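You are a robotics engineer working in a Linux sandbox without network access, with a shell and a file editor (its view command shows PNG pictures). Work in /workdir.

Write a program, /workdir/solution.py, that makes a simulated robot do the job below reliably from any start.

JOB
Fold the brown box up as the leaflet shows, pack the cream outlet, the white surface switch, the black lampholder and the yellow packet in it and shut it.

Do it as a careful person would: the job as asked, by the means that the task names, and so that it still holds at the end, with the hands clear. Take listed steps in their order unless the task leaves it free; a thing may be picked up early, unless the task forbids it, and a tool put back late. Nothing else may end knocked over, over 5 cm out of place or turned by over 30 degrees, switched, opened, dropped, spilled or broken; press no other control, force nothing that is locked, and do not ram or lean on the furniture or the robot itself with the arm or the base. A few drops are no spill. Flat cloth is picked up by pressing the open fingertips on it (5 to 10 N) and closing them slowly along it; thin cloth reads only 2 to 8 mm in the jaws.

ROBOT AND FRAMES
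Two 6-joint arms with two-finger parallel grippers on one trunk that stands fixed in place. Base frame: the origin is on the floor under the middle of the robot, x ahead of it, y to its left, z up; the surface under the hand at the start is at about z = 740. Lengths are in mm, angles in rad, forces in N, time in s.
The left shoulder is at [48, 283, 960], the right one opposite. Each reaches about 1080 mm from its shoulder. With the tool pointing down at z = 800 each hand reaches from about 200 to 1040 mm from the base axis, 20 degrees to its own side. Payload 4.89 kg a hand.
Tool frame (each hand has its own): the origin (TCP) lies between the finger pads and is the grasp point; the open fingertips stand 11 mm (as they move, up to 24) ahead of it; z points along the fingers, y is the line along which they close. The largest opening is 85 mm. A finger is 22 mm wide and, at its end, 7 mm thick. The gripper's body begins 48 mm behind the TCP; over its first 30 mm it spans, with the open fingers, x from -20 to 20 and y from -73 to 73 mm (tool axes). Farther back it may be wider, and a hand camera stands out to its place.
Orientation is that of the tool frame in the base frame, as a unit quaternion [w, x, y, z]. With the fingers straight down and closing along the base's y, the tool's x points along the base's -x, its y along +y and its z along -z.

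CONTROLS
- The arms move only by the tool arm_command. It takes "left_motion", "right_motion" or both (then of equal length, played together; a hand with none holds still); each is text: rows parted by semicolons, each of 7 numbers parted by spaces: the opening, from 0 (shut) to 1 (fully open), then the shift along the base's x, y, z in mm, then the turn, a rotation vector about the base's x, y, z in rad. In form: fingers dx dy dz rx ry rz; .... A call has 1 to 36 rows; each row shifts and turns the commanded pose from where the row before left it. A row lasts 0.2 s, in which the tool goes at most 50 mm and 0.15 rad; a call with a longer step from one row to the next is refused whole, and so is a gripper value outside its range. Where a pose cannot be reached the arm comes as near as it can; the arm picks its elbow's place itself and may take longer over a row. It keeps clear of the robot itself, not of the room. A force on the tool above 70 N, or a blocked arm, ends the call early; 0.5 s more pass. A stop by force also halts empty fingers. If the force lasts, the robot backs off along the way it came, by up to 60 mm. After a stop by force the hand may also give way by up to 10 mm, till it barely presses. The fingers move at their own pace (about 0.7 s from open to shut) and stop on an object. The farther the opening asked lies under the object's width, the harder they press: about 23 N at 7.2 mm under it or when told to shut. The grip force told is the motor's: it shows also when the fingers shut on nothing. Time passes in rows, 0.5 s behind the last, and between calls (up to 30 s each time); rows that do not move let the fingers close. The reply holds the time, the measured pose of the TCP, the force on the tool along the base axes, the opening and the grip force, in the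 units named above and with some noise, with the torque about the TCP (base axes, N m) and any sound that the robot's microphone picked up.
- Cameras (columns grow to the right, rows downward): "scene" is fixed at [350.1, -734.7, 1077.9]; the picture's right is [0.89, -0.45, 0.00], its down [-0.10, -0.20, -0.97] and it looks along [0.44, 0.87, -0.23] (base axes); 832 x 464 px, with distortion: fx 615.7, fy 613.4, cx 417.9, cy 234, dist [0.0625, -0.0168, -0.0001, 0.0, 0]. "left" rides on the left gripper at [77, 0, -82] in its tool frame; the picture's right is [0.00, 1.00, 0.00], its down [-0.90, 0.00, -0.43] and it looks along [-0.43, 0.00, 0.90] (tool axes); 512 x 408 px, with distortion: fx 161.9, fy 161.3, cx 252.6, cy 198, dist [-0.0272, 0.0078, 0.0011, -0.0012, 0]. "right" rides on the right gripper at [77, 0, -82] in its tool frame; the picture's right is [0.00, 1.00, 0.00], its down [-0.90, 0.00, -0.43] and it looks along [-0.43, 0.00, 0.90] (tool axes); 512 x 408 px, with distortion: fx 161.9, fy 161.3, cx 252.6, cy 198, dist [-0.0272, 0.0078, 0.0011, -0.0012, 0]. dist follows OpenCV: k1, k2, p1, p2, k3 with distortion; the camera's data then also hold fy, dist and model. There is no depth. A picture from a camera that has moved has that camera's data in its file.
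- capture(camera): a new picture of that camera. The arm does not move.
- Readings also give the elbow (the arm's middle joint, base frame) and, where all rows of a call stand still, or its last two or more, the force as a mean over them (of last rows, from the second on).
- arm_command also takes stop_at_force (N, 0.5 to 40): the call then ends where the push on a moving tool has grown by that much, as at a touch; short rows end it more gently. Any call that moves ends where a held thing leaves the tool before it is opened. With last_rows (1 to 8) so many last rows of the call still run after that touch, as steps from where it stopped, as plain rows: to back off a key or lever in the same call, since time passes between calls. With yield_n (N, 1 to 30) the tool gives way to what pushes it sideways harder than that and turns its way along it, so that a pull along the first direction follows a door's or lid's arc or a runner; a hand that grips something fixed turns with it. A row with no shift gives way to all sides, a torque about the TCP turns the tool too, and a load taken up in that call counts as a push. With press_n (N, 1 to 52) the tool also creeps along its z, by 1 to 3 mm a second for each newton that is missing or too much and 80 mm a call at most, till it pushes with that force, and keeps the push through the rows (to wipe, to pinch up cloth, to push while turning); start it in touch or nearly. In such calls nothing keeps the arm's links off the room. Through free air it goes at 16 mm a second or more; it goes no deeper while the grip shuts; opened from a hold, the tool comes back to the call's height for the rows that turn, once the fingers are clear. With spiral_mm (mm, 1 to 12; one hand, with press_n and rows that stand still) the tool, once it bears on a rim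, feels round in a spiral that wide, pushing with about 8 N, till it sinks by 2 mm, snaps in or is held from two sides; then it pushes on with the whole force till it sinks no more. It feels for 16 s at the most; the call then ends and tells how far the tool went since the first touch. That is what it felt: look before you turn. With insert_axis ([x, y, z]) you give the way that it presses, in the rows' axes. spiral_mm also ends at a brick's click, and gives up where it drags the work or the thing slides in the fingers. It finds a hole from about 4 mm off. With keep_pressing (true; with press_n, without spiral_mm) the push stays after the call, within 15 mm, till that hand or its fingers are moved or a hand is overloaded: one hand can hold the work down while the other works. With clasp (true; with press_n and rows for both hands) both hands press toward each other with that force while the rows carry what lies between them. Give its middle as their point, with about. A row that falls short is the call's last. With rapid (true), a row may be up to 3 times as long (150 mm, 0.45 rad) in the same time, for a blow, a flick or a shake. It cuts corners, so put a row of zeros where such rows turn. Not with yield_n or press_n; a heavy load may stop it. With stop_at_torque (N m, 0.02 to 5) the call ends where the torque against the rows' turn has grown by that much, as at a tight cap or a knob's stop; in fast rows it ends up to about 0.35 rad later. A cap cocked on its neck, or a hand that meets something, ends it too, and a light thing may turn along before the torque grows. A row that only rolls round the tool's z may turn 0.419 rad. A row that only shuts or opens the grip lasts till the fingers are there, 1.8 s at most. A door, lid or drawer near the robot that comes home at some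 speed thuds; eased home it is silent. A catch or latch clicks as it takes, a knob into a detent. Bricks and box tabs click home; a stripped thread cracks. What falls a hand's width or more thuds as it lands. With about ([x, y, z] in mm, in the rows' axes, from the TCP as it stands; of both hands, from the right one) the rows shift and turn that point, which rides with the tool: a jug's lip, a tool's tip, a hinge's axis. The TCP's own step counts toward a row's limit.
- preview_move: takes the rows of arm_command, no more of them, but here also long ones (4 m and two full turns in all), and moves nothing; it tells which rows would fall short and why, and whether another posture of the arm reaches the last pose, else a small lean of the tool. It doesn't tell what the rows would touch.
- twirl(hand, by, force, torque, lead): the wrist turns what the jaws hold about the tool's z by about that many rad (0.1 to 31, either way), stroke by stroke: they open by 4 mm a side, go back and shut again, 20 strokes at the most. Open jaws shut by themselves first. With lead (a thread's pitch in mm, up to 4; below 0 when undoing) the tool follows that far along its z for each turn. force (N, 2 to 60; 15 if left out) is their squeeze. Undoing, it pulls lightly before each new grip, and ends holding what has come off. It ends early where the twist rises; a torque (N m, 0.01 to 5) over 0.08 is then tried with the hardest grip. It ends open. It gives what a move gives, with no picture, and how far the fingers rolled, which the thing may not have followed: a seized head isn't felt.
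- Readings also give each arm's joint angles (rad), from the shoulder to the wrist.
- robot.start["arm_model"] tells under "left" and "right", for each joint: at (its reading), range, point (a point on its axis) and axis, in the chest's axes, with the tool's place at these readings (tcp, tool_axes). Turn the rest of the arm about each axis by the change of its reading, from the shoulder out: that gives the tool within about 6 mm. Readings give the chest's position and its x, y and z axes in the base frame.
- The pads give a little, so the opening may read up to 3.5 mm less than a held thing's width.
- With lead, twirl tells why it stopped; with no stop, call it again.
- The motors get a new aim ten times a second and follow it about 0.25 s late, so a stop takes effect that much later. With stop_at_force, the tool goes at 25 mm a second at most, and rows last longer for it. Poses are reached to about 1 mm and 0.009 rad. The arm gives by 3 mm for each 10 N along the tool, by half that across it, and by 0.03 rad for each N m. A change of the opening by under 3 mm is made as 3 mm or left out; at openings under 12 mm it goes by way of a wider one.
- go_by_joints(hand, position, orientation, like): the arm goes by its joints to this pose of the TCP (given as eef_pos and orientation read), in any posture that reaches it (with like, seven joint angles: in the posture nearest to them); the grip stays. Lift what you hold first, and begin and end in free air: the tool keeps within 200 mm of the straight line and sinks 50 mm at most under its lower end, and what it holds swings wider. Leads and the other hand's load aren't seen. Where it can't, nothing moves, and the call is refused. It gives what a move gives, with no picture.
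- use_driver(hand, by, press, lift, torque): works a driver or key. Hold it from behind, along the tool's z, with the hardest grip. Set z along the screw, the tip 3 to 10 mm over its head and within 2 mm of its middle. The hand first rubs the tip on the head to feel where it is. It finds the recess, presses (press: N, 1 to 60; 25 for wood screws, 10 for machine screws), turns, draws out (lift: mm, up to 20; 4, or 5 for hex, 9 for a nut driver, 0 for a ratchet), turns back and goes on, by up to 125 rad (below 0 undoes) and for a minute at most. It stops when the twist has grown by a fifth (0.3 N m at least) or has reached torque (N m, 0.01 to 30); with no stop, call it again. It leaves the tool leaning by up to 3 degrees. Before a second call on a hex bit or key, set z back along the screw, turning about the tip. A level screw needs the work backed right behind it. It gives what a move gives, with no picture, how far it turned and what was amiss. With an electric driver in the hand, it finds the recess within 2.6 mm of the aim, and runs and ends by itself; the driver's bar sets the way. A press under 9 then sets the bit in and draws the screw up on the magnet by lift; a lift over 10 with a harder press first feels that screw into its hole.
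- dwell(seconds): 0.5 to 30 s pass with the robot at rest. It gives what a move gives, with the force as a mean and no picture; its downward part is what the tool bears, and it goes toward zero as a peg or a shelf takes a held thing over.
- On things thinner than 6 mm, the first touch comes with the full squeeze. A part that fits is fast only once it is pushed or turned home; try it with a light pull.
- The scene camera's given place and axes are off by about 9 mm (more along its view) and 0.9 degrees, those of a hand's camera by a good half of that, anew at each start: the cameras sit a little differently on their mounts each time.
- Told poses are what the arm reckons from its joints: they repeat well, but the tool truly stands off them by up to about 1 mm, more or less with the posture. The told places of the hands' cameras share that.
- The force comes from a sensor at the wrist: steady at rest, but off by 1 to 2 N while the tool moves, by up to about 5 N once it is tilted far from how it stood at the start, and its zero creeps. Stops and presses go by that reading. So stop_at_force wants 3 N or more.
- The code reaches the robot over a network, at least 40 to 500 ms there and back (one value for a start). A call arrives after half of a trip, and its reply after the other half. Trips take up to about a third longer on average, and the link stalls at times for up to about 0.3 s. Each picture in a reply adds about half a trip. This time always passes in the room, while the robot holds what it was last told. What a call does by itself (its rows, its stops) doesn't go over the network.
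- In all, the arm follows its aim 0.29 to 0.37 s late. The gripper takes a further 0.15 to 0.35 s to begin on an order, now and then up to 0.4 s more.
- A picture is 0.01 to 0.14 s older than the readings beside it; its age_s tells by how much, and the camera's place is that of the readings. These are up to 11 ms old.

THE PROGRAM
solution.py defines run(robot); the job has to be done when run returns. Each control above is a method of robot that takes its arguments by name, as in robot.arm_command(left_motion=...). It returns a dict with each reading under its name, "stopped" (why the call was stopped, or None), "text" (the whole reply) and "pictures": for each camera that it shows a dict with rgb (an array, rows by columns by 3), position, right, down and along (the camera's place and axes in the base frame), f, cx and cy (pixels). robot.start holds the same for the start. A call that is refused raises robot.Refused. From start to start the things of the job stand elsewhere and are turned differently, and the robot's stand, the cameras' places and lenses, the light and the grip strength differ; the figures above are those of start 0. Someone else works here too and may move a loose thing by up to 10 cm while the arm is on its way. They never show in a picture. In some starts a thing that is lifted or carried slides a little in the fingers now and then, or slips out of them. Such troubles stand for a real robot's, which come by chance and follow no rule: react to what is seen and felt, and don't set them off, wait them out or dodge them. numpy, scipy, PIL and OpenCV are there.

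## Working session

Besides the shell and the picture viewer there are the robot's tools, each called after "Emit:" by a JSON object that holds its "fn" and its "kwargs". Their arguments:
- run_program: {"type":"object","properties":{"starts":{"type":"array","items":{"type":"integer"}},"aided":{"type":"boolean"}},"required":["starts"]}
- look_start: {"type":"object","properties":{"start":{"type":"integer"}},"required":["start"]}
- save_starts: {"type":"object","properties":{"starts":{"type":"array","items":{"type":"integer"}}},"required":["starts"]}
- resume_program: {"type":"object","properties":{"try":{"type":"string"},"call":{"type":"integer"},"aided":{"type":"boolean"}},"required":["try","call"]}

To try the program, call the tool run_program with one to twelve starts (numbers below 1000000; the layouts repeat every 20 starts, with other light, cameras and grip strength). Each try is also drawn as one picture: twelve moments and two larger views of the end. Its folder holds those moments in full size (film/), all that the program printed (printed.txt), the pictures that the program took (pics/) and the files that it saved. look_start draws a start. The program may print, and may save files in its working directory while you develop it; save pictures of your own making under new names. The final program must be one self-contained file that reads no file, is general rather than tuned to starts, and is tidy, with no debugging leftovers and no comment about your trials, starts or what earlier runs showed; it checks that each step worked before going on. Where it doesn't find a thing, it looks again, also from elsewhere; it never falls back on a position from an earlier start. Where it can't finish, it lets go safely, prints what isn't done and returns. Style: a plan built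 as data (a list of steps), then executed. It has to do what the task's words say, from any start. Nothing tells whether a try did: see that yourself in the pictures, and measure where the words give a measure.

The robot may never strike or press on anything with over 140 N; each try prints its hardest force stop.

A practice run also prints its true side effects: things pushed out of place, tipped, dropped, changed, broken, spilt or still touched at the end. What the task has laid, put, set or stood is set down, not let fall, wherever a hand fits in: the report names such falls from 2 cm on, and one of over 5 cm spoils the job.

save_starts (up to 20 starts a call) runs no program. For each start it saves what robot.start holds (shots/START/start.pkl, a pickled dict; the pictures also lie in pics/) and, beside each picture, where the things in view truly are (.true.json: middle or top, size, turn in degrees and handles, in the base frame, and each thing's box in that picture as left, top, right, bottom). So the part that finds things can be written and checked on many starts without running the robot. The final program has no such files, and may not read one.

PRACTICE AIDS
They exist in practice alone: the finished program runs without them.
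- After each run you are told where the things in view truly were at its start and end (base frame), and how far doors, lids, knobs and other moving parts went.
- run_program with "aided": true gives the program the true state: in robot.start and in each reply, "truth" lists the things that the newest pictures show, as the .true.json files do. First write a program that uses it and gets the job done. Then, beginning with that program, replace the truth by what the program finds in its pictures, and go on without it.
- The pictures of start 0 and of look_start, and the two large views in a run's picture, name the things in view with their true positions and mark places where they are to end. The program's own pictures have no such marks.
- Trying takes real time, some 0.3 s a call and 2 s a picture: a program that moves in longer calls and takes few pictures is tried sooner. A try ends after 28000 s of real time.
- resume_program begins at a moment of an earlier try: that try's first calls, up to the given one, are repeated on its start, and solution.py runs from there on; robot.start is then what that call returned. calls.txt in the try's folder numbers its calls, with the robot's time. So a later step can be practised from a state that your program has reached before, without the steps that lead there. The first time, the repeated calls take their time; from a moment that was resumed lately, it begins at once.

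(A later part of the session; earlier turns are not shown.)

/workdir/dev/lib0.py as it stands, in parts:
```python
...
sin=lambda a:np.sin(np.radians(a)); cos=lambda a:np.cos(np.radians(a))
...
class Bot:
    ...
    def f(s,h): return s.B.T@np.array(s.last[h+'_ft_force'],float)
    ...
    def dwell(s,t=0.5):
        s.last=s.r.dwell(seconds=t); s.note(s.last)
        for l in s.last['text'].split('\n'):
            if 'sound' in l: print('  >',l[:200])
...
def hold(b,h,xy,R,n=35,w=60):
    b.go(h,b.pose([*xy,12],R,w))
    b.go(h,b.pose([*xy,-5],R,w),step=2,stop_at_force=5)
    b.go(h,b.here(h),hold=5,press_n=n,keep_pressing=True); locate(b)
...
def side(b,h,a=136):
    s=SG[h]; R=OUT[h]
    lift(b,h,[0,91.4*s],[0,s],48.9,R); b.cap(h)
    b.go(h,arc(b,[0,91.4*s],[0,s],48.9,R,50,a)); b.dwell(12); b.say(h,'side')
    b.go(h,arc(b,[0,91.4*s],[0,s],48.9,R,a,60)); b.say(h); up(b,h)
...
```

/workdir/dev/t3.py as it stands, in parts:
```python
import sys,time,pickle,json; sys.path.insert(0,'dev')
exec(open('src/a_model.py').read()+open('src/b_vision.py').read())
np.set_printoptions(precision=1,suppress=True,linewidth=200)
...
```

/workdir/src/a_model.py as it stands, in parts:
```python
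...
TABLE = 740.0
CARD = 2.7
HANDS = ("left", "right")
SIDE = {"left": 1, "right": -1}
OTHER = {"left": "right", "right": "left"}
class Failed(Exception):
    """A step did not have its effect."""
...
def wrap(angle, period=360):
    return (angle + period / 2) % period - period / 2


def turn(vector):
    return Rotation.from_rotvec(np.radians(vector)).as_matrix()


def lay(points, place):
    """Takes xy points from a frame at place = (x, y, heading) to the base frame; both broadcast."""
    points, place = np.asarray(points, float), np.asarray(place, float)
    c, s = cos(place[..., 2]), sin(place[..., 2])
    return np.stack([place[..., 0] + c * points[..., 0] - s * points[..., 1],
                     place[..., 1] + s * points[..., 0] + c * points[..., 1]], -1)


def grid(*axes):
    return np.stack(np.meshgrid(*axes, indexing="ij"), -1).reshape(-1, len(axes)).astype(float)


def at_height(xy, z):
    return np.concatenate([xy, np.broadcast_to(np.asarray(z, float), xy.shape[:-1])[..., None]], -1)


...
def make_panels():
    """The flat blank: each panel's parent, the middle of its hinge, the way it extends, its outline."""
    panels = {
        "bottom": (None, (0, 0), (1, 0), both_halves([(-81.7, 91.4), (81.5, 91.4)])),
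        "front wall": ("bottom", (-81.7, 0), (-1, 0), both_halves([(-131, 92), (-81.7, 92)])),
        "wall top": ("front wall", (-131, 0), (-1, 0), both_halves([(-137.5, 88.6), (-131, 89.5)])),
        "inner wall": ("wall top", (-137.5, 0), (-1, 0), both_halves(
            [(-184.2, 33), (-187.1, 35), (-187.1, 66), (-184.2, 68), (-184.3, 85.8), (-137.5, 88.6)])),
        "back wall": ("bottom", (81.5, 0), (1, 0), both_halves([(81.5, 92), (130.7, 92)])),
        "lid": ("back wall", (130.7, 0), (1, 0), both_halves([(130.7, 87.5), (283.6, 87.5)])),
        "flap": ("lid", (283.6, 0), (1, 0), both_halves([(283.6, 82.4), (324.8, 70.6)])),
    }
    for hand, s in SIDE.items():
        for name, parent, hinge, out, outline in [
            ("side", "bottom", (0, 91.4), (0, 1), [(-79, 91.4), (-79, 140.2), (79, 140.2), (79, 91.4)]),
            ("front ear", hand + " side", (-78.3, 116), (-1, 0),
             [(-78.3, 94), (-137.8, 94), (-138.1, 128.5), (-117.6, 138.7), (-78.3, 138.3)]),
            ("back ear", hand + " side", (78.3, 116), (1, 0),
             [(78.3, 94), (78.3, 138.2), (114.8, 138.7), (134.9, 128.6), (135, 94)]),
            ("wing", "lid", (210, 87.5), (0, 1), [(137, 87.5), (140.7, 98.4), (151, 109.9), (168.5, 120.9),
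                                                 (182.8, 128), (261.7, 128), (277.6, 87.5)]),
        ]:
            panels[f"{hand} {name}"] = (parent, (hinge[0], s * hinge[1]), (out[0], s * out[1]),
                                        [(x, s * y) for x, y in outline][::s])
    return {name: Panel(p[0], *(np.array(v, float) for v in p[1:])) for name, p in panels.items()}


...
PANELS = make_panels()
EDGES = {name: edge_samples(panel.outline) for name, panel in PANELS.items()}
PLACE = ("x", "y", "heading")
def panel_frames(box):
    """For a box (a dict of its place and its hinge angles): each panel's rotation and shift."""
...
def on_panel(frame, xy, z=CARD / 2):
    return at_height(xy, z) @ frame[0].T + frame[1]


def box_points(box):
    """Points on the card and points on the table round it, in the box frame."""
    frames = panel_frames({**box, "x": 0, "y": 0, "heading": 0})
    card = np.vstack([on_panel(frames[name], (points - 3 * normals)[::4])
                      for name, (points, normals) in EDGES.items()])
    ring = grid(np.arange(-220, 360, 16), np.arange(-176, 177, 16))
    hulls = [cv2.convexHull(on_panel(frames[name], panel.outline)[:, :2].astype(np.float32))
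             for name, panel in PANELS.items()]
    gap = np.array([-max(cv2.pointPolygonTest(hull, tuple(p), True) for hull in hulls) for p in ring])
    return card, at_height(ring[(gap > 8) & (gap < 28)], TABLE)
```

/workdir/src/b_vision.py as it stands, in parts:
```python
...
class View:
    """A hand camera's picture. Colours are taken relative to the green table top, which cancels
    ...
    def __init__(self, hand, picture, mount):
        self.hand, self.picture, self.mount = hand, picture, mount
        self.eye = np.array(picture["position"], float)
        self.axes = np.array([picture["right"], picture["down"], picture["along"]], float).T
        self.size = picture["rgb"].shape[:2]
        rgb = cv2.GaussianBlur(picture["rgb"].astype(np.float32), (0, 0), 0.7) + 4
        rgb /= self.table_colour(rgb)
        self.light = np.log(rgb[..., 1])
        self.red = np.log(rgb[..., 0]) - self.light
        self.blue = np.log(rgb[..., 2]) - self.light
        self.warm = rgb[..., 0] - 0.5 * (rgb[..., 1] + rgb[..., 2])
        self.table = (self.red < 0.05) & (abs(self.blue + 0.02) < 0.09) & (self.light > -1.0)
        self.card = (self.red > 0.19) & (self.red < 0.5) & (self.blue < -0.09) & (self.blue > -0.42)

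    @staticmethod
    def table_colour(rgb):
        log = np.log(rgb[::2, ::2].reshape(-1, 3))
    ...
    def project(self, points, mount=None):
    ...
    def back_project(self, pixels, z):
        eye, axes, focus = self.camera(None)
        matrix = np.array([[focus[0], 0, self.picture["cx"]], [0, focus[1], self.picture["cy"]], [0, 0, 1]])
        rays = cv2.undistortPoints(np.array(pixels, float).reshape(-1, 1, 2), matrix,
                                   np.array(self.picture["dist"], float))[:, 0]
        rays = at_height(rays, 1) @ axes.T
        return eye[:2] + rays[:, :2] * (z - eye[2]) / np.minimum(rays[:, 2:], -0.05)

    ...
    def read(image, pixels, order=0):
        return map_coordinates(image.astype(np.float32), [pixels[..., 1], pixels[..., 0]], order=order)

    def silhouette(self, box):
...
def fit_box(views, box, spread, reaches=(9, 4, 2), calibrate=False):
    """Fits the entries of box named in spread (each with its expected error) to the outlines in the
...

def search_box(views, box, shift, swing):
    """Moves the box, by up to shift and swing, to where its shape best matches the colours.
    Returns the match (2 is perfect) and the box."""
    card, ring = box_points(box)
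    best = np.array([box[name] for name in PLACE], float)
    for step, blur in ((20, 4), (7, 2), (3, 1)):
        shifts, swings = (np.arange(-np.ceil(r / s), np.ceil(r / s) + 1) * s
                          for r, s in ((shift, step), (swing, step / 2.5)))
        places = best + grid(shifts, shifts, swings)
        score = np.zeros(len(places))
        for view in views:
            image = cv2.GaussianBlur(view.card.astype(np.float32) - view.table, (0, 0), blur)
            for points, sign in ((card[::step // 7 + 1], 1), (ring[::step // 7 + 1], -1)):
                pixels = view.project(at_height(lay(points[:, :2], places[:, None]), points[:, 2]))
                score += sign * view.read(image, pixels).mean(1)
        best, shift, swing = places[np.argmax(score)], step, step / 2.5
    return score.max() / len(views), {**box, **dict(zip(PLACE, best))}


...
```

```bash
cd /workdir; cp src/a_model.py my/a_model_v0.py; cp src/b_vision.py my/b_vision_v0.py
python - <<'E'
s=open('src/a_model.py').read()
s=s.replace('''"bottom": (None, (0, 0), (1, 0), both''','''"bottom": (None, (81.5, 0), (-1, 0), both''')
s=s.replace('''"back wall": ("bottom", (81.5, 0)''','''"back wall": (None, (81.5, 0)''')
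i=s.index('def box_points(box):')
s=s[:i]+'''def rim_points(box):
    """Points along the panels' edges, in the box frame."""
    frames = panel_frames({**box, "x": 0, "y": 0, "heading": 0})
    return np.vstack([on_panel(frames[name], points[::4]) for name, (points, _) in EDGES.items()])


def box_points(box):
    """Points on the card and points on the table round it, in the box frame."""
    frames = panel_frames({**box, "x": 0, "y": 0, "heading": 0})
    card = np.vstack([on_panel(frames[name], (points - 3 * normals)[::4])
                      for name, (points, normals) in EDGES.items()])
    ring = grid(np.arange(-220, 360, 16), np.arange(-176, 177, 16))
    hulls = [cv2.convexHull(on_panel(frames[name], panel.outline)[:, :2].astype(np.float32))
             for name, panel in PANELS.items()]
    gap = np.array([-max(cv2.pointPolygonTest(hull, tuple(p), True) for hull in hulls) for p in ring])
    return card, at_height(ring[(gap > 8) & (gap < 28)], TABLE)


def place_of(box):
    return np.array([box[name] for name in PLACE], float)
'''
open('src/a_model.py','w').write(s)
s=open('src/b_vision.py').read()
i=s.index('def search_box(views')
s=s[:i]+'''def search(views, pattern, colour, start, shift, swing):
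    """The place, within shift and swing of start, where colour(view) is high at the pattern's first
    points and low at its second. Returns the match (2 is perfect) and the place."""
    best = np.array(start, float)
    for step, blur in ((20, 4), (7, 2), (3, 1)):
        shifts, swings = (np.arange(-np.ceil(r / s), np.ceil(r / s) + 1) * s
                          for r, s in ((shift, step), (swing, step / 2.5)))
        places = best + grid(shifts, shifts, swings)
        score = np.zeros(len(places))
        for view in views:
            image = cv2.GaussianBlur(colour(view).astype(np.float32), (0, 0), blur)
            for points, sign in zip(pattern, (1, -1)):
                points = points[::step // 7 + 1]
                pixels = view.project(at_height(lay(points[:, :2], places[:, None]), points[:, 2]))
                score += sign * view.read(image, pixels).mean(1)
        best, shift, swing = places[np.argmax(score)], step, step / 2.5
    return score.max() / len(views), best


def search_box(views, box, starts, shift, swing):
    pattern = box_points(box)
    found = [search(views, pattern, lambda view: view.cover, start, shift, swing) for start in starts]
    x, y, heading = max(found, key=lambda match: match[0])[1]
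    return {**box, "x": x, "y": y, "heading": wrap(heading)}


def best_shape(views, box, shapes):
    """Of the shapes (sets of hinge angles), the one whose outline holds most card and least table.
    Shapes that look alike are decided in favour of the box as it is."""
    def merit(shape):
        change = sum(abs(angle - box.get(name, 0)) for name, angle in shape.items())
        return sum(view.cover[view.silhouette({**box, **shape}) > 0].sum() for view in views) - change

    return {**box, **max(shapes, key=merit)}


def conflict(views, box):
    """The share of the box's silhouette that shows bare table."""
    masks = [cv2.erode(view.silhouette(box), np.ones((3, 3), np.uint8)) > 0 for view in views]
    table, card = (sum(getattr(view, name)[mask].sum() for view, mask in zip(views, masks))
                   for name in ("table", "card"))
    return (table + 1) / (table + card + 1)


def find_board(views):
    """The place of the dark board that the things lie on."""
    points = grid(np.arange(-110, 111, 10), np.arange(-125, 126, 10))
    beyond = np.max(abs(points) - BOARD, 1)
    pattern = [at_height(points[(beyond > low) & (beyond < high)], TABLE + BOARD_TOP)
               for low, high in ((-20, -2), (2, 20))]
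    return search(views, pattern, lambda view: 1.0 * view.dark - view.table - view.card,
                  (600, -130, 0), 260, 90)
'''
s=s.replace('''(self.blue > -0.42)
''','''(self.blue > -0.42)
        self.dark = (self.light < 0) & ~self.table & ~self.card
        self.cover = 1.0 * self.card - self.table
''')
open('src/b_vision.py','w').write(s)
s=open('src/a_model.py').read()
s=s.replace('CARD = 2.7\n','CARD = 2.7\nBOARD, BOARD_TOP = np.array([95.0, 110.0]), 10.0\n')
open('src/a_model.py','w').write(s)
E
cat > src/d_arms.py <<'E'


# ----------------------------------------------------------------------------------------- moving

# The point between the fingertips, z above the table. With roll 0 the jaws close along y and the
# camera is on the -x side; lean is the angle by which the wrist stands off toward x and y.
Pose = namedtuple("Pose", "x y z roll lean_x lean_y width", defaults=(0, 0, 0, 0))

DOWN = np.diag([-1.0, 1.0, -1.0])
ARM_BASE = {hand: np.array([60.0, 420.0 * s]) for hand, s in SIDE.items()}
WRIST = 266.0
OPEN = 85.0


def tool_axes(pose):
    return turn([-pose.lean_y, pose.lean_x, 0]) @ turn([0, 0, pose.roll]) @ DOWN


def tip_ahead(width):
    return np.interp(width, [0, 13, 26, 42, 51, 68, 85], [24, 24.3, 23.8, 22.2, 20.7, 16.8, 10.9])


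def tcp(pose):
    return np.array([pose.x, pose.y, TABLE + pose.z]) - tool_axes(pose)[:, 2] * tip_ahead(pose.width)


def wrist_reach(z):
    """How far from its arm's base a wrist can be at this height above the table."""
    return np.hypot(np.sqrt(780 ** 2 - (TABLE + z - 960) ** 2) + 100, 127) - 8


def shifted(pose, place):
    x, y = lay(pose[:2], place)
    lean_x, lean_y = lay(pose[4:6], (0, 0, place[2]))
    return Pose(x, y, pose.z, pose.roll + place[2], lean_x, lean_y, pose.width)


class Arms:
    """Moves the hands through poses that are given in the frame at self.place."""

    def __init__(self, robot):
        self.robot, self.reading, self.place = robot, robot.start, np.zeros(3)
        self.aim = {hand: Pose(0, 0, 0, width=OPEN) for hand in HANDS}
        self.sync(*HANDS)

    def measured(self, hand):
        aim = self.aim[hand]
        axes = Rotation.from_quat(np.roll(self.reading[hand + "_orientation"], -1)).as_matrix()
        slant = np.linalg.norm(axes[:2, 2]) + 1e-9
        lean = -axes[:2, 2] / slant * np.degrees(np.arctan2(slant, -axes[2, 2]))
        upright = turn([lean[1], -lean[0], 0]) @ axes @ DOWN
        roll = aim.roll + wrap(np.degrees(np.arctan2(upright[1, 0], upright[0, 0])) - aim.roll)
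        tip = self.reading[hand + "_eef_pos"] + axes[:, 2] * tip_ahead(aim.width) - (0, 0, TABLE)
        return Pose(*tip, roll, *lean, aim.width)

    def sync(self, *hands):
        self.aim.update({hand: self.measured(hand) for hand in hands})

    def at(self, hand, **changes):
        back = (*lay(-self.place[:2], (0, 0, -self.place[2])), -self.place[2])
        return shifted(self.measured(hand), back)._replace(**changes)

    def in_base(self, hand, pose):
        """The pose in the base frame, leaning toward the arm's base if it is out of reach upright."""
        pose = shifted(pose, self.place)
        wrist = pose[:3] - tool_axes(pose)[:, 2] * WRIST
        back = ARM_BASE[hand] - wrist[:2]
        excess = np.clip(np.linalg.norm(back) - wrist_reach(wrist[2]), 0, 150)
        lean = pose[4:6] + back / np.linalg.norm(back) * np.degrees(np.arcsin(excess / WRIST))
        return pose._replace(lean_x=lean[0], lean_y=lean[1])

    def rows(self, paths, step, swing, still):
        rows = {hand: [] for hand in paths}
        for goals in zip(*paths.values()):
            legs = {hand: (self.aim[hand], self.in_base(hand, goal)) for hand, goal in zip(paths, goals)}
            count = max(max(np.linalg.norm(tcp(b) - tcp(a)) / step,
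                            np.linalg.norm(np.subtract(b[3:6], a[3:6])) / swing) for a, b in legs.values())
            for hand, (start, goal) in legs.items():
                way = [Pose(*pose) for pose in np.linspace(start, goal, int(count) + 2)]
                for a, b in zip(way, way[1:]):
                    twist = Rotation.from_matrix(tool_axes(b) @ tool_axes(a).T).as_rotvec()
                    rows[hand].append([goal.width / OPEN, *(tcp(b) - tcp(a)), *twist])
                self.aim[hand] = goal
        for hand in paths:
            rows[hand] += [[self.aim[hand].width / OPEN, 0, 0, 0, 0, 0, 0]] * still
        return {hand: [" ".join(f"{v:.5f}" for v in row) for row in rows[hand]] for hand in paths}

    def move(self, paths, step, swing=7.5, still=0, **options):
        """Runs each hand's list of poses, step mm and swing degrees a row. Returns why it stopped."""
        rows = self.rows(paths, step, swing, still)
        for first in range(0, max(map(len, rows.values())), 36):
            motion = {hand + "_motion": ";".join(rows[hand][first:first + 36]) for hand in paths}
            self.reading = self.robot.arm_command(**motion, **options)
            stop = self.reading["stopped"]
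            if stop or "press_n" in options:
                self.sync(*paths)
            if stop and "as was asked" not in stop and "left the tool" not in stop:
                raise Failed(stop)
            if stop:
                return stop
        return None

    def travel(self, step=44, **goals):
        """Takes one hand or both through free air, each to one pose."""
        for _ in range(3):
            self.sync(*goals)
            self.move({hand: [goal] for hand, goal in goals.items()}, step)
            if all(np.linalg.norm(tcp(self.measured(h)) - tcp(self.in_base(h, goals[h]))) < 3 for h in goals):
                return
        raise Failed("a hand does not get to its place")

    def go(self, hand, *poses, step=44):
        for pose in poses:
            self.travel(step, **{hand: pose})

    def push(self, hand, *poses, step=8, **options):
        """Follows the poses whatever the card does. Returns why it stopped early, if it did."""
        return self.move({hand: poses}, step, **options)

    def touch(self, hand, pose, force=4, step=2):
        """Goes toward the pose until the hand meets something. Returns whether it did."""
        return self.push(hand, pose, step=step, stop_at_force=force) is not None

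    def grip(self, hand, width):
        self.sync(hand)
        self.push(hand, self.at(hand, width=width), step=20, still=5)
        return self.reading[hand + "_grip_width"]

    def press(self, hand, pose, force, **options):
        """Comes down on a surface at the pose and bears on it."""
        self.sync(hand)
        if self.touch(hand, pose._replace(z=pose.z + 10), 8, 5):
            raise Failed("the hand meets something above its place")
        if not self.touch(hand, pose._replace(z=pose.z - 7), 5):
            raise Failed("the hand finds nothing to press on")
        self.push(hand, self.at(hand), still=5, press_n=force, insert_axis=[0, 0, -1], **options)

    def wait(self, seconds):
        self.reading = self.robot.dwell(seconds=seconds)
E
cat > src/e_room.py <<'E'


# ------------------------------------------------------------------------------------ making room

class Room:
    """What stands round the box. All that the views do not show as bare table counts as tall, and
    so does all behind it; only the board with its things is low."""

    CELL, CORNER, SHAPE = 4, np.array([100, -500]), (280, 350)

    def __init__(self, views, box, board):
        cells = grid(*map(np.arange, self.SHAPE)) * self.CELL + self.CORNER
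        free = np.zeros(len(cells), bool)
        for view in views:
            blank = cv2.dilate(view.silhouette(box), np.ones((5, 5), np.uint8))
            bare = cv2.blur(np.float32(view.table | (blank > 0)), (3, 3))
            free |= view.read(bare, view.project(at_height(cells, TABLE))) > 0.6
        free = cv2.morphologyEx(np.uint8(free).reshape(self.SHAPE), cv2.MORPH_CLOSE, np.ones((3, 3))) > 0
        middle = int((box["y"] - self.CORNER[1]) / self.CELL)
        first = np.argmax(free[:, middle - 50:middle + 50].mean(1) > 0.7)
        self.edge = self.CORNER[0] + first * self.CELL - 20
        free[:first + 3] = True
        beyond = np.max(abs(lay(cells - board[:2], (0, 0, -board[2]))) - BOARD, 1).reshape(self.SHAPE)
        tall = np.maximum.accumulate(~free & (beyond > 14), 0)
        self.gaps = {name: (distance_transform_edt(~taken) - distance_transform_edt(taken)) * self.CELL
                     for name, taken in (("tall", tall), ("any", tall | (beyond < 0)))}

    def gap(self, kind, points, places):
        cells = (lay(points, places) - self.CORNER) / self.CELL
        return map_coordinates(self.gaps[kind], np.moveaxis(cells, -1, 0), order=1, mode="nearest")

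    def card_margin(self, box, places):
        """By how much the box, at each of the places, is clear of things and of the table's edge."""
        rim, places = rim_points(box), places[..., None, :]
        low = rim[:, 2] < TABLE + 50
        corners = lay(PANELS["bottom"].outline, places)[..., 0]
        return np.min([self.gap("any", rim[low, :2], places).min(-1) - 6,
                       self.gap("tall", rim[:, :2], places).min(-1) - 6, corners.min(-1) - self.edge - 6], 0)

    def hand_margin(self, hand, pose, places):
        """By how much the hand, at a pose in the box frame, is clear of things and within its reach."""
        def point(*offset):
            return pose[:3] + tool_axes(pose) @ offset

        margins = [self.gap("tall", point(77, 0, -106)[:2], places) - 35]
        for s in (1, -1):
            finger = point(0, s * (pose.width / 2 + 3), 0)
            margins.append(self.gap("tall", point(0, s * 30, -90)[:2], places) - 42)
            margins.append(self.gap("any" if finger[2] < 50 else "tall", finger[:2], places) - 17)
        if pose.z <= 0:
            margins.append(abs(lay(pose[:2], places)[..., 0] - self.edge) - 22)
        wrist = point(0, 0, -WRIST)
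        xy = lay(wrist[:2], places)
        away = {name: np.linalg.norm(xy - base, axis=-1) for name, base in ARM_BASE.items()}
        spare = wrist_reach(wrist[2]) + (35 if pose.z < TRAVEL else 90) - away[hand]
        return np.min([*margins, away["left"] - 290, away["right"] - 290, xy[..., 0] - 210, spare], 0)

    def step_margin(self, step, box, places):
        poses = [(step.hand, pose) for pose in step.span] + [(OTHER[step.hand], step.pin)]
        poses += [(hand, lookout(hand, step.look)) for hand in HANDS]
        hands = [self.hand_margin(hand, pose, places) for hand, pose in poses]
        return np.min([*hands, self.card_margin(box, places)], 0)

    def station(self, steps, box):
        """Where to lay the box so that as many of the next steps as can be have room."""
        places = grid(self.edge + np.arange(90, 340, 8), box["y"] + np.arange(-160, 161, 8), np.arange(-30, 41, 5))
        margins = []
        for step in steps:
            margins.append(self.step_margin(step, box, places))
            box = {**box, **{name: fold[0] for name, fold in step.folds.items()}}
        margins = np.minimum.accumulate(margins, 0)
        served = np.maximum(np.sum(margins > 8, 0), 1)
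        spare = np.minimum(margins[served - 1, np.arange(len(places))], 25)
        return places[np.argmax(15 * served + 2 * spare - effort(place_of(steps_box), places) / 10)]
E
```

```text
(no output)
```

```bash
cd /workdir; python - <<'E'
s=open('src/e_room.py').read()
i=s.index('    def card_margin')
j=s.index('    def hand_margin')
s=s[:i]+'''    def card_margin(self, box, places):
        """By how much the box, at each of the places, is clear of things and of the table's edge."""
        rim, places = rim_points(box), places[..., None, :]
        clear = self.gap("any", rim[:, :2], places) - np.where(rim[:, 2] > TABLE + 65, 45, 6)
        corners = lay(PANELS["bottom"].outline, places)[..., 0]
        return np.minimum(clear.min(-1), corners.min(-1) - self.edge - 6)

'''+s[j:]
i=s.index('    def step_margin')
s=s[:i]+'''    def step_margin(self, step, box, places):
        hands = [self.hand_margin(hand, pose, places)
                 for hand, poses in ((step.hand, step.work), (OTHER[step.hand], step.hold))
                 for pose in [*poses, lookout(hand, step.look)]]
        return np.min([*hands, self.card_margin(box, places)], 0)

    def station(self, steps, box):
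        """Where to lay the box so that as many of the next steps as can be have room.
        Returns that place and the steps that it serves."""
        places = grid(self.edge + np.arange(90, 340, 8), box["y"] + np.arange(-160, 161, 8),
                      np.arange(-30, 41, 5))
        margins = np.minimum.accumulate([self.step_margin(step, shape, places)
                                         for step, shape in zip(steps, shapes_before(steps, box))], 0)
        served = np.maximum(np.sum(margins > 8, 0), 1)
        spare = np.minimum(margins[served - 1, np.arange(len(places))], 25)
        best = np.argmax(15 * served + np.where(spare > 8, 2, 20) * (spare - 8) - effort(place_of(box), places) / 12)
        return places[best], steps[:served[best]]

    def next_place(self, box, goal):
        """Where to slide the box next, on a short way to the goal along which it meets nothing."""
        start = place_of(box)
        vias = start + grid(np.arange(-120, 121, 30), np.arange(-180, 181, 30),
                            np.linspace(0, goal[2] - start[2], 5))
        vias = np.vstack([goal, vias[effort(start, vias) > 25]])
        share = np.linspace(0, 1, 9)[:, None, None]
        margins = self.card_margin(box, np.vstack([start + share * (vias - start), vias + share * (goal - vias)]))
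        clear = np.minimum(margins.min(0), min(margins[0, 0] - 2, margins[-1, 0] - 2, 15))
        via = vias[np.argmax(20 * clear - effort(start, vias) - effort(vias, goal))]
        return start + (via - start) * min(1, 170 / max(effort(start, via), 1))


def effort(start, goal):
    return np.linalg.norm((goal - start)[..., :2], axis=-1) + 3 * abs(goal - start)[..., 2]


def lookout(hand, x):
    """Where a hand waits and looks from, above its own side of the box."""
    return Pose(x, 120 * SIDE[hand], TRAVEL)


def folded(box, step):
    return {**box, **{name: fold.angle for name, fold in step.folds.items()}}


def shapes_before(steps, box):
    for step in steps:
        yield box
        box = folded(box, step)
'''
open('src/e_room.py','w').write(s)
s=open('src/d_arms.py').read()
s=s.replace("OPEN = 85.0\n","OPEN = 85.0\nTRAVEL, HIGH = 130.0, 334.0\n")
s=s.replace("self.move({hand: [goal] for hand, goal in goals.items()}, step)","self.move({hand: [goal] for hand, goal in goals.items()}, step, still=1)")
open('src/d_arms.py','w').write(s)
s=open('src/b_vision.py').read()
i=s.index('def best_shape'); j=s.index('def conflict')
s=s[:i]+'''def best_angle(views, box, name):
    """The angle of a hinge at which the silhouette holds most card and least table. Between angles
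    that look alike, the one that the box has wins."""
    def merit(angle):
        cover = sum(view.cover[view.silhouette({**box, name: angle}) > 0].sum() for view in views)
        return cover - abs(angle - box[name])

    return max([box[name], *range(0, 140, 10)], key=merit)


'''+s[j:]
open('src/b_vision.py','w').write(s)
E
cat > src/c_items.py <<'E'


# ------------------------------------------------------------------------------ the things to pack

# rings: half length, half width, height and roundness of the thing's cross-sections.
# width: what the jaws read on it; squeeze: what they are told; grasp: fingertips above its foot.
Item = namedtuple("Item", "name colour rings width squeeze grasp slot")


def pale(view):
    return (view.light > 0.22) & ~view.card & ~view.table & (view.blue > -0.3)


def yellow(view):
    return (view.blue < -0.22) & (view.blue < -1.6 * view.red) & (view.light > -0.6)


def black(view):
    return view.light < -0.85


ITEMS = [
    Item("cream outlet", pale, [(38, 28, 0, 0.3), (38, 28, 31, 0.3)], 56, 48, 14, (-22, 32)),
    Item("white surface switch", pale, [(31, 21, 0, 0.3), (31, 21, 26, 0.3)], 42, 34, 12, (-28, -40)),
    Item("black lampholder", black, [(24, 24, 0, 1), (24, 24, 10, 1), (17.5, 17.5, 33, 1)], 35, 27, 14, (47, 30)),
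    Item("yellow packet", yellow, [(28, 20, 0, 0.02), (28, 20, 22, 0.02)], 40, 37, 9, (40, -38)),
]
ROUND = np.column_stack([cos(np.arange(7.5, 360, 15)), sin(np.arange(7.5, 360, 15))])


def fit_item(view, item, outline, floor):
    """Lays the thing's shape into an outline in the picture. Returns the misfit in mm and the place."""
    shape = np.vstack([at_height(np.sign(ROUND) * abs(ROUND) ** roundness * (a, b), TABLE + floor + z)
                       for a, b, z, roundness in item.rings])
    extent = (outline @ ROUND.T).max(0) + 0.3
    middle = view.back_project(outline.mean(0), shape[:, 2].mean())[0]
    scale = np.linalg.norm(view.eye - (*middle, shape[:, 2].mean())) / view.picture["f"]

    def misfit(x):
        pixels = view.project(at_height(lay(shape[:, :2], x[:3]), shape[:, 2]))
        return ((pixels @ ROUND.T).max(0) - extent) * scale

    best = min((least_squares(misfit, [*middle, heading], max_nfev=12) for heading in (5, 65, 125)),
               key=lambda result: result.cost)
    return np.sqrt(np.mean(best.fun ** 2)), best.x


def spot_item(view, item, near, within):
    """The thing's place and the height of what it stands on, or None if the view does not show it."""
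    mask = cv2.morphologyEx(np.uint8(item.colour(view)), cv2.MORPH_CLOSE, np.ones((3, 3)))
    found = []
    for contour in cv2.findContours(mask, cv2.RETR_EXTERNAL, cv2.CHAIN_APPROX_NONE)[0]:
        outline = cv2.convexHull(contour)[:, 0].astype(float)
        flat = view.back_project(outline, TABLE + 30)
        if not 900 < cv2.contourArea(np.float32(flat)) < 9000 or np.linalg.norm(flat.mean(0) - near) > within:
            continue
        around = view.project(at_height(flat.mean(0) + ROUND * (item.rings[0][0] + 16), TABLE + BOARD_TOP))
        floor = BOARD_TOP if view.read(view.dark, around).mean() > 0.35 else 0
        found.append((*fit_item(view, item, outline, floor), floor))
    misfit, place, floor = min(found, key=lambda match: match[0], default=(np.inf, None, None))
    return (place, floor) if misfit < 3.5 else None
E
cat > src/f_steps.py <<'E'


# -------------------------------------------------------------------------------------- the steps

FINGER = 11.0


def outward(hand):
    """The roll at which a hand's jaws close along x and its camera points away from the other hand."""
    return -90 * SIDE[hand]


def steps_between(start, end, size):
    return np.linspace(start, end, int(abs(end - start) / size) + 2)


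class Crease:
    """Poses of shut fingers across a hinge: out is from the hinge to the side of the fingers."""

    def __init__(self, job, step, name, length):
        self.arms, self.hand, self.pose, self.length = job.arms, step.hand, step.work[0], length
        self.out = PANELS[name].out
        self.foot = self.pose[:2] - self.out * ((self.pose[:2] - PANELS[name].hinge) @ self.out)

    def __call__(self, out, z):
        x, y = self.foot + self.out * (out + FINGER)
        return self.pose._replace(x=x, y=y, z=z)

    def feel_edge(self):
        """Sets the fingers on the table against the panel's edge. Returns their out and height."""
        arms, hand = self.arms, self.hand
        arms.go(hand, self(self.length + 9, 65))
        if arms.touch(hand, self(self.length + 9, 9), 8, 5):
            raise Failed("something lies beside the edge")
        arms.touch(hand, self(self.length + 9, -4))
        z = arms.at(hand).z
        if not arms.touch(hand, self(self.length - 8, z), step=1):
            raise Failed("the edge is not where it was seen")
        return (arms.at(hand)[:2] - self.foot) @ self.out - FINGER, z

    def lift(self):
        """Lifts a flat panel by the friction on its edge: first a little, then from under it."""
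        edge, z = self.feel_edge()

        def way(points, drop):
            return [self(edge - bite - self.length * (1 - cos(a)), z - drop + self.length * sin(a))
                    for a, bite in points]

        self.arms.push(self.hand, *way([(a, 5.5) for a in (0, 0, 4, 8, 14, 19, 22)], 0),
                       *way([(22, -5), (1, -4), (1, 0)], 0),
                       *way([(7, 4), (14, 4.5), (20, 4), (30, 3), (40, 2), (50, 1)], 5), step=5)

    def bend(self, start, end, radius):
        """Follows a standing panel from one angle to another."""
        way = []
        for a in steps_between(start, end, 10):
            if a < 90:
                out, z = self.length * cos(a), min(self.length * sin(a) - 10, radius * sin(a) + 1)
            else:
                out, z = radius * cos(a), radius * sin(a) + CARD / 2 * (1 - cos(a))
            way.append(self(out + CARD / 2 * sin(a), max(z, 1)))
        self.arms.push(self.hand, *way, step=20)


def fold_over(job, step):
    """Bends one panel past its mark, holds it till the crease has set and lets it back gently."""
    (name, fold), = step.folds.items()
    length = np.max((PANELS[name].outline - PANELS[name].hinge) @ PANELS[name].out)
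    crease, now = Crease(job, step, name, length), job.box.get(name, 0)
    job.pin(step)
    if now < 30:
        crease.lift()
        now, peak = 50, fold.peak
    else:
        job.arms.go(step.hand, crease(length * cos(now) + 15, 65), crease(length * cos(now) + 15, 25), step=20)
        peak = min(fold.peak + (fold.angle - now) / 0.6, fold.peak + 12)
    crease.bend(now, peak, length * 0.73)
    job.arms.wait(12)
    crease.bend(peak, min(55, fold.angle - 20), length * 0.73)


def turn_in_ears(job, step):
    """Sweeps each ear of a side inward and pinches it against the side, then straightens the side."""
    arms, hand, s = job.arms, step.hand, SIDE[step.hand]
    job.pin(step)
    for end in (-1, 1):
        def jaws(x, y, z=9, width=50):
            return Pose(end * x, s * y, z, width=width)

        arms.go(hand, jaws(122, 140, 90, 20), jaws(122, 140, 65, 20))
        if arms.touch(hand, jaws(122, 140, 9, 20), 8, 5):
            raise Failed("something lies beside the ear")
        arms.push(hand, jaws(122, 125, width=35), jaws(122, 118), jaws(114, 100), jaws(100, 88),
                  jaws(85, 84.5), jaws(56, 84.5), step=12)
        arms.push(hand, jaws(56, 84.5, width=18), still=14)
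        arms.push(hand, jaws(56, 84.5), still=4)
        arms.push(hand, jaws(75, 84.5, 90), step=20)
    clear = Pose(0, s * 125, 35, outward(hand))
    arms.go(hand, clear._replace(z=90), clear)
    arms.push(hand, clear._replace(y=s * 101), still=2)
    arms.push(hand, clear)


def straddle(hand, y, x, z, tilt, width):
    """Open jaws across a wall that runs along y, with the tip of the pad on the -x side at x, z."""
    return Pose(x + width / 2 * cos(tilt), y, z + width / 2 * sin(tilt), outward(hand), -tilt, 0, width)


def roll_front_wall(job, step):
    """Lifts the front wall by its edge so that it curls, rolls it over the ears and clicks it in."""
    arms, hand, y = job.arms, step.hand, step.work[0].y
    lengths = np.array([49.3, 6.5, 46.8])
    job.pin(step)
    if job.box.get("front wall", 0) < 25:
        crease = Crease(job, step, "front wall", lengths.sum())
        edge, z = crease.feel_edge()
        curl = [(0, 0, 0, 3.5), (0, 0, 0, 3.5), (4, 2, 2, 3.5), (9, 5, 5, 3), (13, 9, 9, 2), (17, 13, 12, 2),
                (22, 35, 13, 2), (28, 60, 13, 2), *[(a, 65, 13, 2) for a in (40, 55, 70, 80)]]
        chain = [(lengths - (0, 0, bite), np.cumsum(angles)) for *angles, bite in curl]
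        arms.push(hand, *[crease(edge - lengths.sum() + links @ cos(a), z + links @ sin(a))
                          for links, a in chain], step=5)
        arms.wait(5)
        arms.push(hand, crease(38, 95), crease(68, 100), step=15)
    arms.go(hand, straddle(hand, y, -170, 100, 20, 42), straddle(hand, y, -170, 55, 20, 42))
    arms.push(hand, *[straddle(hand, y, *point, 42) for point in [
        (-145, 52, 25), (-125, 48, 30), (-100, 44, 30), (-88, 40, 30), (-84, 32, 30), (-84, 24, 25),
        (-84, 20, 12), (-84, 20, 0)]], step=5, swing=3, still=2)
    for z, width in [(20, 32), (14, 32), (7, 30), (7, 24), (7, 18), (7, 12), (7, 6)]:
        arms.push(hand, straddle(hand, y, -84, z, 0, width), step=5, still=2)
    arms.push(hand, straddle(hand, y, -90, 7, 0, 22), still=3)
    top = Pose(-77, y, 52, outward(hand))
    arms.go(hand, straddle(hand, y, -90, 75, 0, 22), top._replace(z=75), step=20)
    arms.press(hand, top, 30)


def raise_back_wall(job, step):
    """Lifts the flat lid by the edge of its flap until the back wall stands, then lays it down
    again, because wings and flap can only be creased on the table."""
    arms, hand, length = job.arms, step.hand, 243.3
    crease = Crease(job, step, "back wall", length)
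    job.pin(step)
    if job.box.get("back wall", 0) < 8:
        edge, z = crease.feel_edge()

        def at_edge(a):
            bite, drop = np.interp(a, [0, 30, 60], [3, 2.5, 2.5]), np.interp(a, [30, 60], [0, 10])
            return crease(edge - length + (length - bite) * cos(a) + 2 * sin(a), z + (length - bite) * sin(a) - drop)

        arms.push(hand, at_edge(0), *map(at_edge, steps_between(0, 30, 3)), step=5)
        arms.push(hand, *map(at_edge, steps_between(33, 90, 4)), step=10, still=3)
        job.raised = True
        arms.push(hand, *map(at_edge, steps_between(90, 60, 4)), step=10)
        arms.push(hand, crease(length * cos(60) + 90, length * sin(60) - 10), step=10)
    arms.go(hand, arms.at(hand, z=270), crease(20, 270), crease(20, 150))
    arms.push(hand, *[crease(150 * cos(a) - 2 * FINGER, 150 * sin(a) + CARD) for a in steps_between(70, 3, 8)], step=15)
    arms.press(hand, crease(150 - 2 * FINGER, CARD), 8)
    arms.wait(12)
    arms.push(hand, arms.at(hand, z=80), step=5)


def raise_lid(job, step):
    """Takes the lid by its left wing and stands it up until the back wall's crease has set."""
    arms, hand = job.arms, step.hand

    def on_wing(a, width, back=0):
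        out, up = 130 + back * sin(20), 16 + back * cos(20)
        return Pose(81.5 + out * cos(a) - up * sin(a), 87.5 if width == 0 else 92,
                    CARD / 2 + out * sin(a) + up * cos(a), 0, 20 - a, 0, width)

    job.pin(step)
    now = job.box["back wall"] + 0.6 * job.box["lid"]
    arms.go(hand, on_wing(now, 44, 50))
    if arms.touch(hand, on_wing(now, 44), 8, 5):
        raise Failed("the fingers land on the wing")
    arms.push(hand, on_wing(now, 0), still=5)
    arms.push(hand, *[on_wing(a, 0) for a in steps_between(now, 90, 5)], step=20, swing=3.5)
    arms.wait(10)
    arms.push(hand, *[on_wing(a, 0) for a in steps_between(90, 56, 5)], step=20, swing=3.5)
    arms.push(hand, on_wing(56, 44), still=5)
    arms.go(hand, on_wing(56, 44, 60), Pose(40, 130, 200))


def pack(job, step):
    """Takes a thing from where it lies and sets it down in its slot."""
    arms, hand, item = job.arms, step.hand, step.item
    slot = Pose(*item.slot, CARD + item.grasp, width=item.squeeze)
    carry = item.grasp + 72
    arms.go(OTHER[hand], step.hold[0])
    arms.go(hand, Pose(0, -190, TRAVEL, width=OPEN))
    grasp = job.reach_for(hand, item)
    arms.go(hand, grasp._replace(z=arms.at(hand).z))
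    if arms.touch(hand, grasp, 6, 4):
        raise Failed(f"the fingers land on the {item.name}")
    if abs(arms.grip(hand, item.squeeze) - item.width) > 6:
        arms.grip(hand, grasp.width)
        raise Failed(f"the {item.name} is not in the jaws")
    way = [arms.at(hand, z=carry), Pose(0, -190, carry, width=item.squeeze), slot._replace(z=carry)]
    if arms.push(hand, *way, step=25):
        raise Failed(f"the {item.name} has slipped out")
    arms.touch(hand, slot._replace(z=slot.z + 8), 5, 5) or arms.touch(hand, slot._replace(z=slot.z - 6), 3)
    arms.grip(hand, item.width + 8)


def behind_lid(hand, angle, lid, width, inset, tilt):
    """Open jaws whose far pad lies on the outside of the lid, inset from the flap's crease.
    angle is the lid's slope, of which at least lid is in the lid's own crease."""
    wall, out = min(90, angle - lid), 152.9 - inset
    x = 81.5 + 49.2 * cos(wall) + out * cos(angle) + CARD / 2 * sin(angle)
    z = CARD / 2 + 49.2 * sin(wall) + out * sin(angle) - CARD / 2 * cos(angle)
    return straddle(hand, 35, x - width * cos(tilt), z - width * sin(tilt), tilt, width)


def shut(job, step):
    """Pushes the lid over, squeezes its flap in behind the front wall and presses the lid home.
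    The other hand first holds the front wall down and then backs the box up from behind."""
    arms, hand, other = job.arms, step.hand, OTHER[step.hand]
    lid = job.box["lid"]
    slope = job.box["back wall"] + lid

    def on_lid(angle, width=76, tilt=-15):
        return behind_lid(hand, angle, lid, width, np.interp(angle, [90, 128], [12, 35]), tilt)

    arms.go(hand, arms.at(hand, z=280))
    job.pin(step, 20)
    clear = behind_lid(hand, slope - 10, lid, 76, 0, -15)
    arms.go(hand, clear._replace(z=280), clear, step=20)
    arms.push(hand, *map(on_lid, steps_between(slope - 5, 125, 5)), step=10)
    arms.push(hand, *map(on_lid, (128, 131, 134, 137)), step=3, stop_at_force=6)
    for width in (68, 60, 53):
        arms.push(hand, on_lid(137, width), still=2)
    pin, backstop = step.hold[:2]
    arms.go(other, pin._replace(x=pin.x - 15, z=pin.z + 15), pin._replace(x=-110, y=-170, z=110, width=40),
            *[backstop._replace(x=120, y=y, z=z) for y, z in [(-170, 110), (-100, 70), (backstop.y, backstop.z)]])
    arms.push(other, backstop, step=5)
    arms.push(hand, *[on_lid(angle, width, angle + bias - 180) for angle, width, bias in [
        (141, 52, 30), (145, 49, 33), (149, 46, 37), (153, 43, 41), (156, 42, 42)]], step=3, swing=3)
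    for point in [(-67, 62, 25), (-68, 58, 20), (-76, 57, 10), (-76, 54, 0), (-76, 50, 0)]:
        arms.push(hand, straddle(hand, 35, *point, 42), step=3, swing=3, stop_at_force=10)
    arms.wait(10)
    arms.go(other, backstop._replace(x=115), step=3)
    arms.go(other, backstop._replace(x=120, y=-120, z=100))
    arms.go(hand, arms.at(hand, z=80), step=3)


# --------------------------------------------------------------------------------------- the plan

# work and hold: the outermost poses of the working hand and of the other; hold[0] pins the box.
# look: the x from which the result is inspected. folds: the hinge angles that the step leaves.
Step = namedtuple("Step", "name action hand work hold look folds item", defaults=({}, None))
Fold = namedtuple("Fold", "angle least most peak", defaults=(-20, 180, None))


def pin_at(hand, x, y, width=60, roll=None):
    return [Pose(x, y, CARD, outward(hand) if roll is None else roll, width=width)]


def side_step(hand):
    s = SIDE[hand]
    return Step(f"raise the {hand} side", fold_over, hand, [Pose(0, s * 160, 0, outward(hand))],
                pin_at(OTHER[hand], 0, -s * 55), 60, {f"{hand} side": Fold(81, 70, 100, 136)})


def ears_step(hand):
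    s = SIDE[hand]
    return Step(f"turn in the {hand} ears", turn_in_ears, hand,
                [Pose(x, s * 140, 9, width=20) for x in (-122, 122)], pin_at(OTHER[hand], 0, -s * 55), 60,
                {f"{hand} {ear}": Fold(85, 60) for ear in ("front ear", "back ear")})


def wing_step(hand, x, hold):
    return Step(f"fold the {hand} wing", fold_over, hand, [Pose(x, SIDE[hand] * 148, 0, outward(hand))],
                hold, 220, {f"{hand} wing": Fold(93, 86, 110, 159)})


def pack_step(item):
    return Step(f"pack the {item.name}", pack, "right", [Pose(*item.slot, 15, width=item.width)],
                [Pose(0, 230, TRAVEL)], 40, item=item)


PLAN = [
    side_step("right"),
    side_step("left"),
    ears_step("left"),
    ears_step("right"),
    Step("roll in the front wall", roll_front_wall, "right",
         [Pose(-204, -30, 0), straddle("right", -30, -170, 55, 20, 42), straddle("right", -30, -125, 48, 30, 42)],
         pin_at("left", 45, 30, 30, -135), 20,
         {"front wall": Fold(90, 82), "wall top": Fold(90), "inner wall": Fold(90, 70),
          "left side": Fold(89), "right side": Fold(89)}),
    Step("raise the back wall", raise_back_wall, "left", [Pose(345, 35, 0)], pin_at("right", 0, -45, 50), 60,
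         {"back wall": Fold(12, -5, 30), "lid": Fold(0)}),
    Step("fold the flap", fold_over, "left", [Pose(345, 35, 0)], pin_at("right", 165, -45), 240,
         {"flap": Fold(68, 58, 88, 118)}),
    wing_step("left", 225, pin_at("right", 165, -45)),
    wing_step("right", 195, pin_at("left", 215, 45, 50)),
    Step("stand the lid up", raise_lid, "left", [Pose(230, 92, 60, 0, 20, 0, 44), Pose(65, 88, 131, 0, -70)],
         pin_at("right", 0, -45, 50), 40, {"back wall": Fold(42, 30), "lid": Fold(0)}),
    *map(pack_step, ITEMS),
    Step("shut the lid", shut, "left", [behind_lid("left", 32, 0, 76, -80, -15), straddle("left", 35, -67, 62, 25, 42)],
         [Pose(-80, -45, 52, 0, -30, 0, 50), Pose(93.9, 5, 30, 0, 0, -25, 40), Pose(120, -170, 110, 0, 0, -25, 40)],
         60, {"back wall": Fold(88, 78), "lid": Fold(92, 84), "flap": Fold(88)}),
]
E
cat > src/g_job.py <<'E'


class Job:
    """Carries out the plan and keeps track of the box."""

    def __init__(self, robot):
        self.robot, self.arms = robot, Arms(robot)
        self.mounts = {hand: np.zeros(7) for hand in HANDS}
        self.box = self.board = self.room = None
        self.raised = False

    def view(self, hand):
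        return View(hand, self.robot.capture(camera=hand)["pictures"][hand], self.mounts[hand])

    def keep(self, box):
        self.box, self.arms.place = box, place_of(box)

    def survey(self):
        """Finds the blank, calibrates the hand cameras on it and maps what stands round it."""
        arms = self.arms
        arms.travel(**{hand: arms.at(hand, z=HIGH) for hand in HANDS})
        for y in (30, 130, -70):
            views = []
            for x in (720, 470):
                arms.travel(**{hand: Pose(x, y + 200 * s, HIGH, width=OPEN) for hand, s in SIDE.items()})
                views += map(self.view, HANDS)
            box = search_box(views[::2], {}, [(600, 200, heading) for heading in (0, 90, 180, 270)], 240, 45)
            middle, close = lay((40, 0), place_of(box)), []
            for hand, s in SIDE.items():
                away = middle - ARM_BASE[hand]
                x, y = ARM_BASE[hand] + away * min(1, 850 / np.linalg.norm(away))
                arms.go(OTHER[hand], Pose(470, middle[1] - s * 350, HIGH, width=OPEN))
                for roll, z in ((0, 240), (-90, 160), (90, 160), (0, 100)):
                    arms.go(hand, Pose(x + 20 * cos(roll), y + 20 * sin(roll), z, roll, width=OPEN))
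                    close.append(self.view(hand))
                arms.go(hand, Pose(470, middle[1] + s * 350, HIGH, width=OPEN))
            box, _, count = fit_box(views + close, box, {"x": 20, "y": 20, "heading": 5}, (14, 9, 4, 2, 2), True)
            if count > 1500:
                self.keep(box)
                self.board = find_board(views[1::2])[1]
                self.room = Room(views + close, box, self.board)
                return
            for mount in self.mounts.values():
                mount[:] = 0
        raise Failed("the blank is not to be seen")

    def locate(self, views, box, hinges=()):
        """Measures a box that is thought to be as given, and searches for it if it is not.
        The named hinges may have any angle."""
        spread = {name: 6 for name in box} | {"x": 5, "y": 5, "heading": 2}
        for start in (False, True):
            if start:
                box = search_box(views, box, [place_of(box)], 120, 40)
            found = fit_box(views, box, spread, (9, 4))[0] if hinges else box
            for name in hinges:
                found = {**found, name: best_angle(views, {**found, name: box[name]}, name)}
            found, error, count = fit_box(views, found, spread)
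            if count > 40 and conflict(views, found) < 0.02 and max(error[name] for name in PLACE) < 1.5:
                return found
        raise Failed("the box is not to be seen")

    def make_room(self, steps):
        """Slides the box, under two fingertips, to where the next steps have room."""
        arms, room = self.arms, self.room
        if room.step_margin(steps[0], self.box, arms.place) > 0:
            return
        goal, served = room.station(steps, self.box)
        arms.go("right", arms.at("right", y=-300, z=200))
        for _ in range(12):
            arms.go("left", Pose(0, 0, TRAVEL, width=OPEN), Pose(0, 0, 65, width=OPEN))
            arms.press("left", Pose(0, 0, CARD, width=OPEN), 10)
            grip = arms.at("left")
            arms.place = room.next_place(self.box, goal)
            arms.push("left", grip, step=10, swing=1.7, press_n=10)
            arms.go("left", arms.at("left", z=TRAVEL), Pose(40, 0, 170, width=OPEN))
            self.keep(self.locate([self.view("left")], {**self.box, **dict(zip(PLACE, arms.place))}))
            margins = [room.step_margin(step, box, arms.place) for step, box in zip(served, shapes_before(served, self.box))]
            if min(margins) > 3 or effort(arms.place, goal) < 6:
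                return
        raise Failed("the box does not slide to where there is room")

    def to_lookouts(self, x):
        """Lifts both hands and takes them, each on its own side, to where they see the box."""
        arms = self.arms
        for hand in sorted(HANDS, key=lambda hand: abs(arms.reading[hand + "_ft_force"][2])):
            if arms.at(hand).z < TRAVEL - 5:
                arms.go(hand, arms.at(hand, z=TRAVEL))
        arms.travel(**{hand: arms.at(hand, y=s * max(120, s * arms.at(hand).y)) for hand, s in SIDE.items()})
        arms.travel(**{hand: lookout(hand, x) for hand in HANDS})

    def pin(self, step, force=35):
        """Brings the working hand above its work, pins the box with the other and measures the box."""
        arms, other, pin = self.arms, OTHER[step.hand], step.hold[0]
        ready = {hand: pose._replace(z=max(TRAVEL, arms.at(hand).z if hand == step.hand else 0))
                 for hand, pose in ((step.hand, step.work[0]), (other, pin))}
        arms.travel(**{hand: pose._replace(y=SIDE[hand] * max(120, abs(pose.y))) for hand, pose in ready.items()})
        arms.travel(**ready)
        arms.go(other, pin._replace(z=pin.z + 62))
        arms.press(other, pin, force, keep_pressing=True)
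        before, on_lid = arms.place, pin.x > 131
        tipped = {"bottom": self.box.get("back wall", 0), "back wall": 0, "lid": 0} if on_lid else {}
        box = self.locate([self.view(hand) for hand in HANDS], self.box | tipped)
        self.keep(self.box | {name: box[name] for name in PLACE} if on_lid else box)
        if effort(before, arms.place) > 15:
            raise Failed("the box has been moved")

    def reach_for(self, hand, item):
        """Finds a thing and brings the open hand over it. Returns the pose to grasp it in."""
        raise Failed("not yet")

    def inspect(self, step):
        """Looks at the box from both sides and tells whether the step has had its effect."""
        self.to_lookouts(step.look)
        self.keep(self.locate([self.view(hand) for hand in HANDS], folded(self.box, step), step.folds))
        return all(fold.least <= self.box[name] <= fold.most for name, fold in step.folds.items())

    def perform(self, steps):
        """Does the first of the steps, again if need be, until it is seen to be done."""
        step = steps[0]
        for _ in range(4):
            try:
                self.make_room(steps)
                self.to_lookouts(step.look)
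                step.action(self, step)
            except Failed as trouble:
                print(f"{step.name}: {trouble}")
            if self.inspect(step):
                return
        raise Failed("it does not work")

    def clear_hands(self):
        for hand in HANDS:
            self.arms.go(hand, self.arms.at(hand, z=250))


def run(robot):
    job, steps = Job(robot), list(PLAN)
    try:
        job.survey()
        while steps:
            job.perform(steps)
            print("done:", steps.pop(0).name)
    except (Failed, robot.Refused) as trouble:
        print(f"stopped: {trouble}\nnot done: " + ", ".join(step.name for step in steps))
    job.clear_hands()
E
cat > dev/t4.py <<'E'
import sys,time,pickle,json,glob
exec(''.join(open(f).read() for f in sorted(glob.glob('src/*.py'))))
np.set_printoptions(precision=1,suppress=True,linewidth=200)
ims=[]
for s in (2,9,11,16,17):
    V,o,B,T=pickle.load(open(f'runs/037_start{s}/views.pkl','rb'))
    M={h:np.zeros(7) for h in HANDS}; vs=[View(h,p,M[h]) for h,p in V]
    b=dict(x=o[0],y=o[1],heading=np.degrees(np.arctan2(B[1,0],B[0,0])))
    b,e,n=fit_box(vs,b,dict(x=20,y=20,heading=5),(14,9,4,2,2),True)
    t=time.time(); sc,bd=find_board(vs[1:4:2]); t1=time.time(); r=Room(vs,b,bd); t2=time.time()
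    print(s,n,'board %.2f'%sc,bd,T['small black board']['centre'],T['small black board']['yaw'],'edge',r.edge,T['white face plate']['centre'][0]-320,'%.1f %.1f'%(t1-t,t2-t1))
    im=np.zeros((*r.SHAPE,3),np.uint8)+200; im[r.gaps['any']<0]=(0,120,255); im[r.gaps['tall']<0]=(80,80,80)
    L=T['card box leaflet']; c=lay(np.array([[1,1],[1,-1],[-1,-1],[-1,1]])*np.array(L['size'][:2])/2,(*L['centre'][:2],L['yaw']))
    cv2.polylines(im,[np.int32((c-r.CORNER)/4)[:,::-1]],True,(255,0,0))
    for p in rim_points(b): q=np.int32((lay(p[:2],place_of(b))-r.CORNER)/4); im[q[0],q[1]]=(0,0,0)
    ims.append(im[::-1,::-1])
    for it in ITEMS:
        print('   ',it.name,T[it.name]['centre'][:2],T[it.name]['yaw']+90,[ (f[0],f[1]) if f else None for f in (spot_item(v,it,bd[:2],250) for v in vs[1:4:2])])
ims.append(ims[0]*0)
cv2.imwrite('my/maps.png',cv2.resize(np.vstack([np.hstack(ims[:3]),np.hstack(ims[3:])]),None,fx=1.4,fy=1.4)[...,::-1])
E
python dev/t4.py
```

```text
Traceback (most recent call last):
  File "/workdir/dev/t4.py", line 11, in <module>
    print(s,n,'board %.2f'%sc,bd,T['small black board']['centre'],T['small black board']['yaw'],'edge',r.edge,T['white face plate']['centre'][0]-320,'%.1f %.1f'%(t1-t,t2-t1))
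                                                                                                              ~^^^^^^^^^^^^^^^^^^^^
KeyError: 'white face plate'
```

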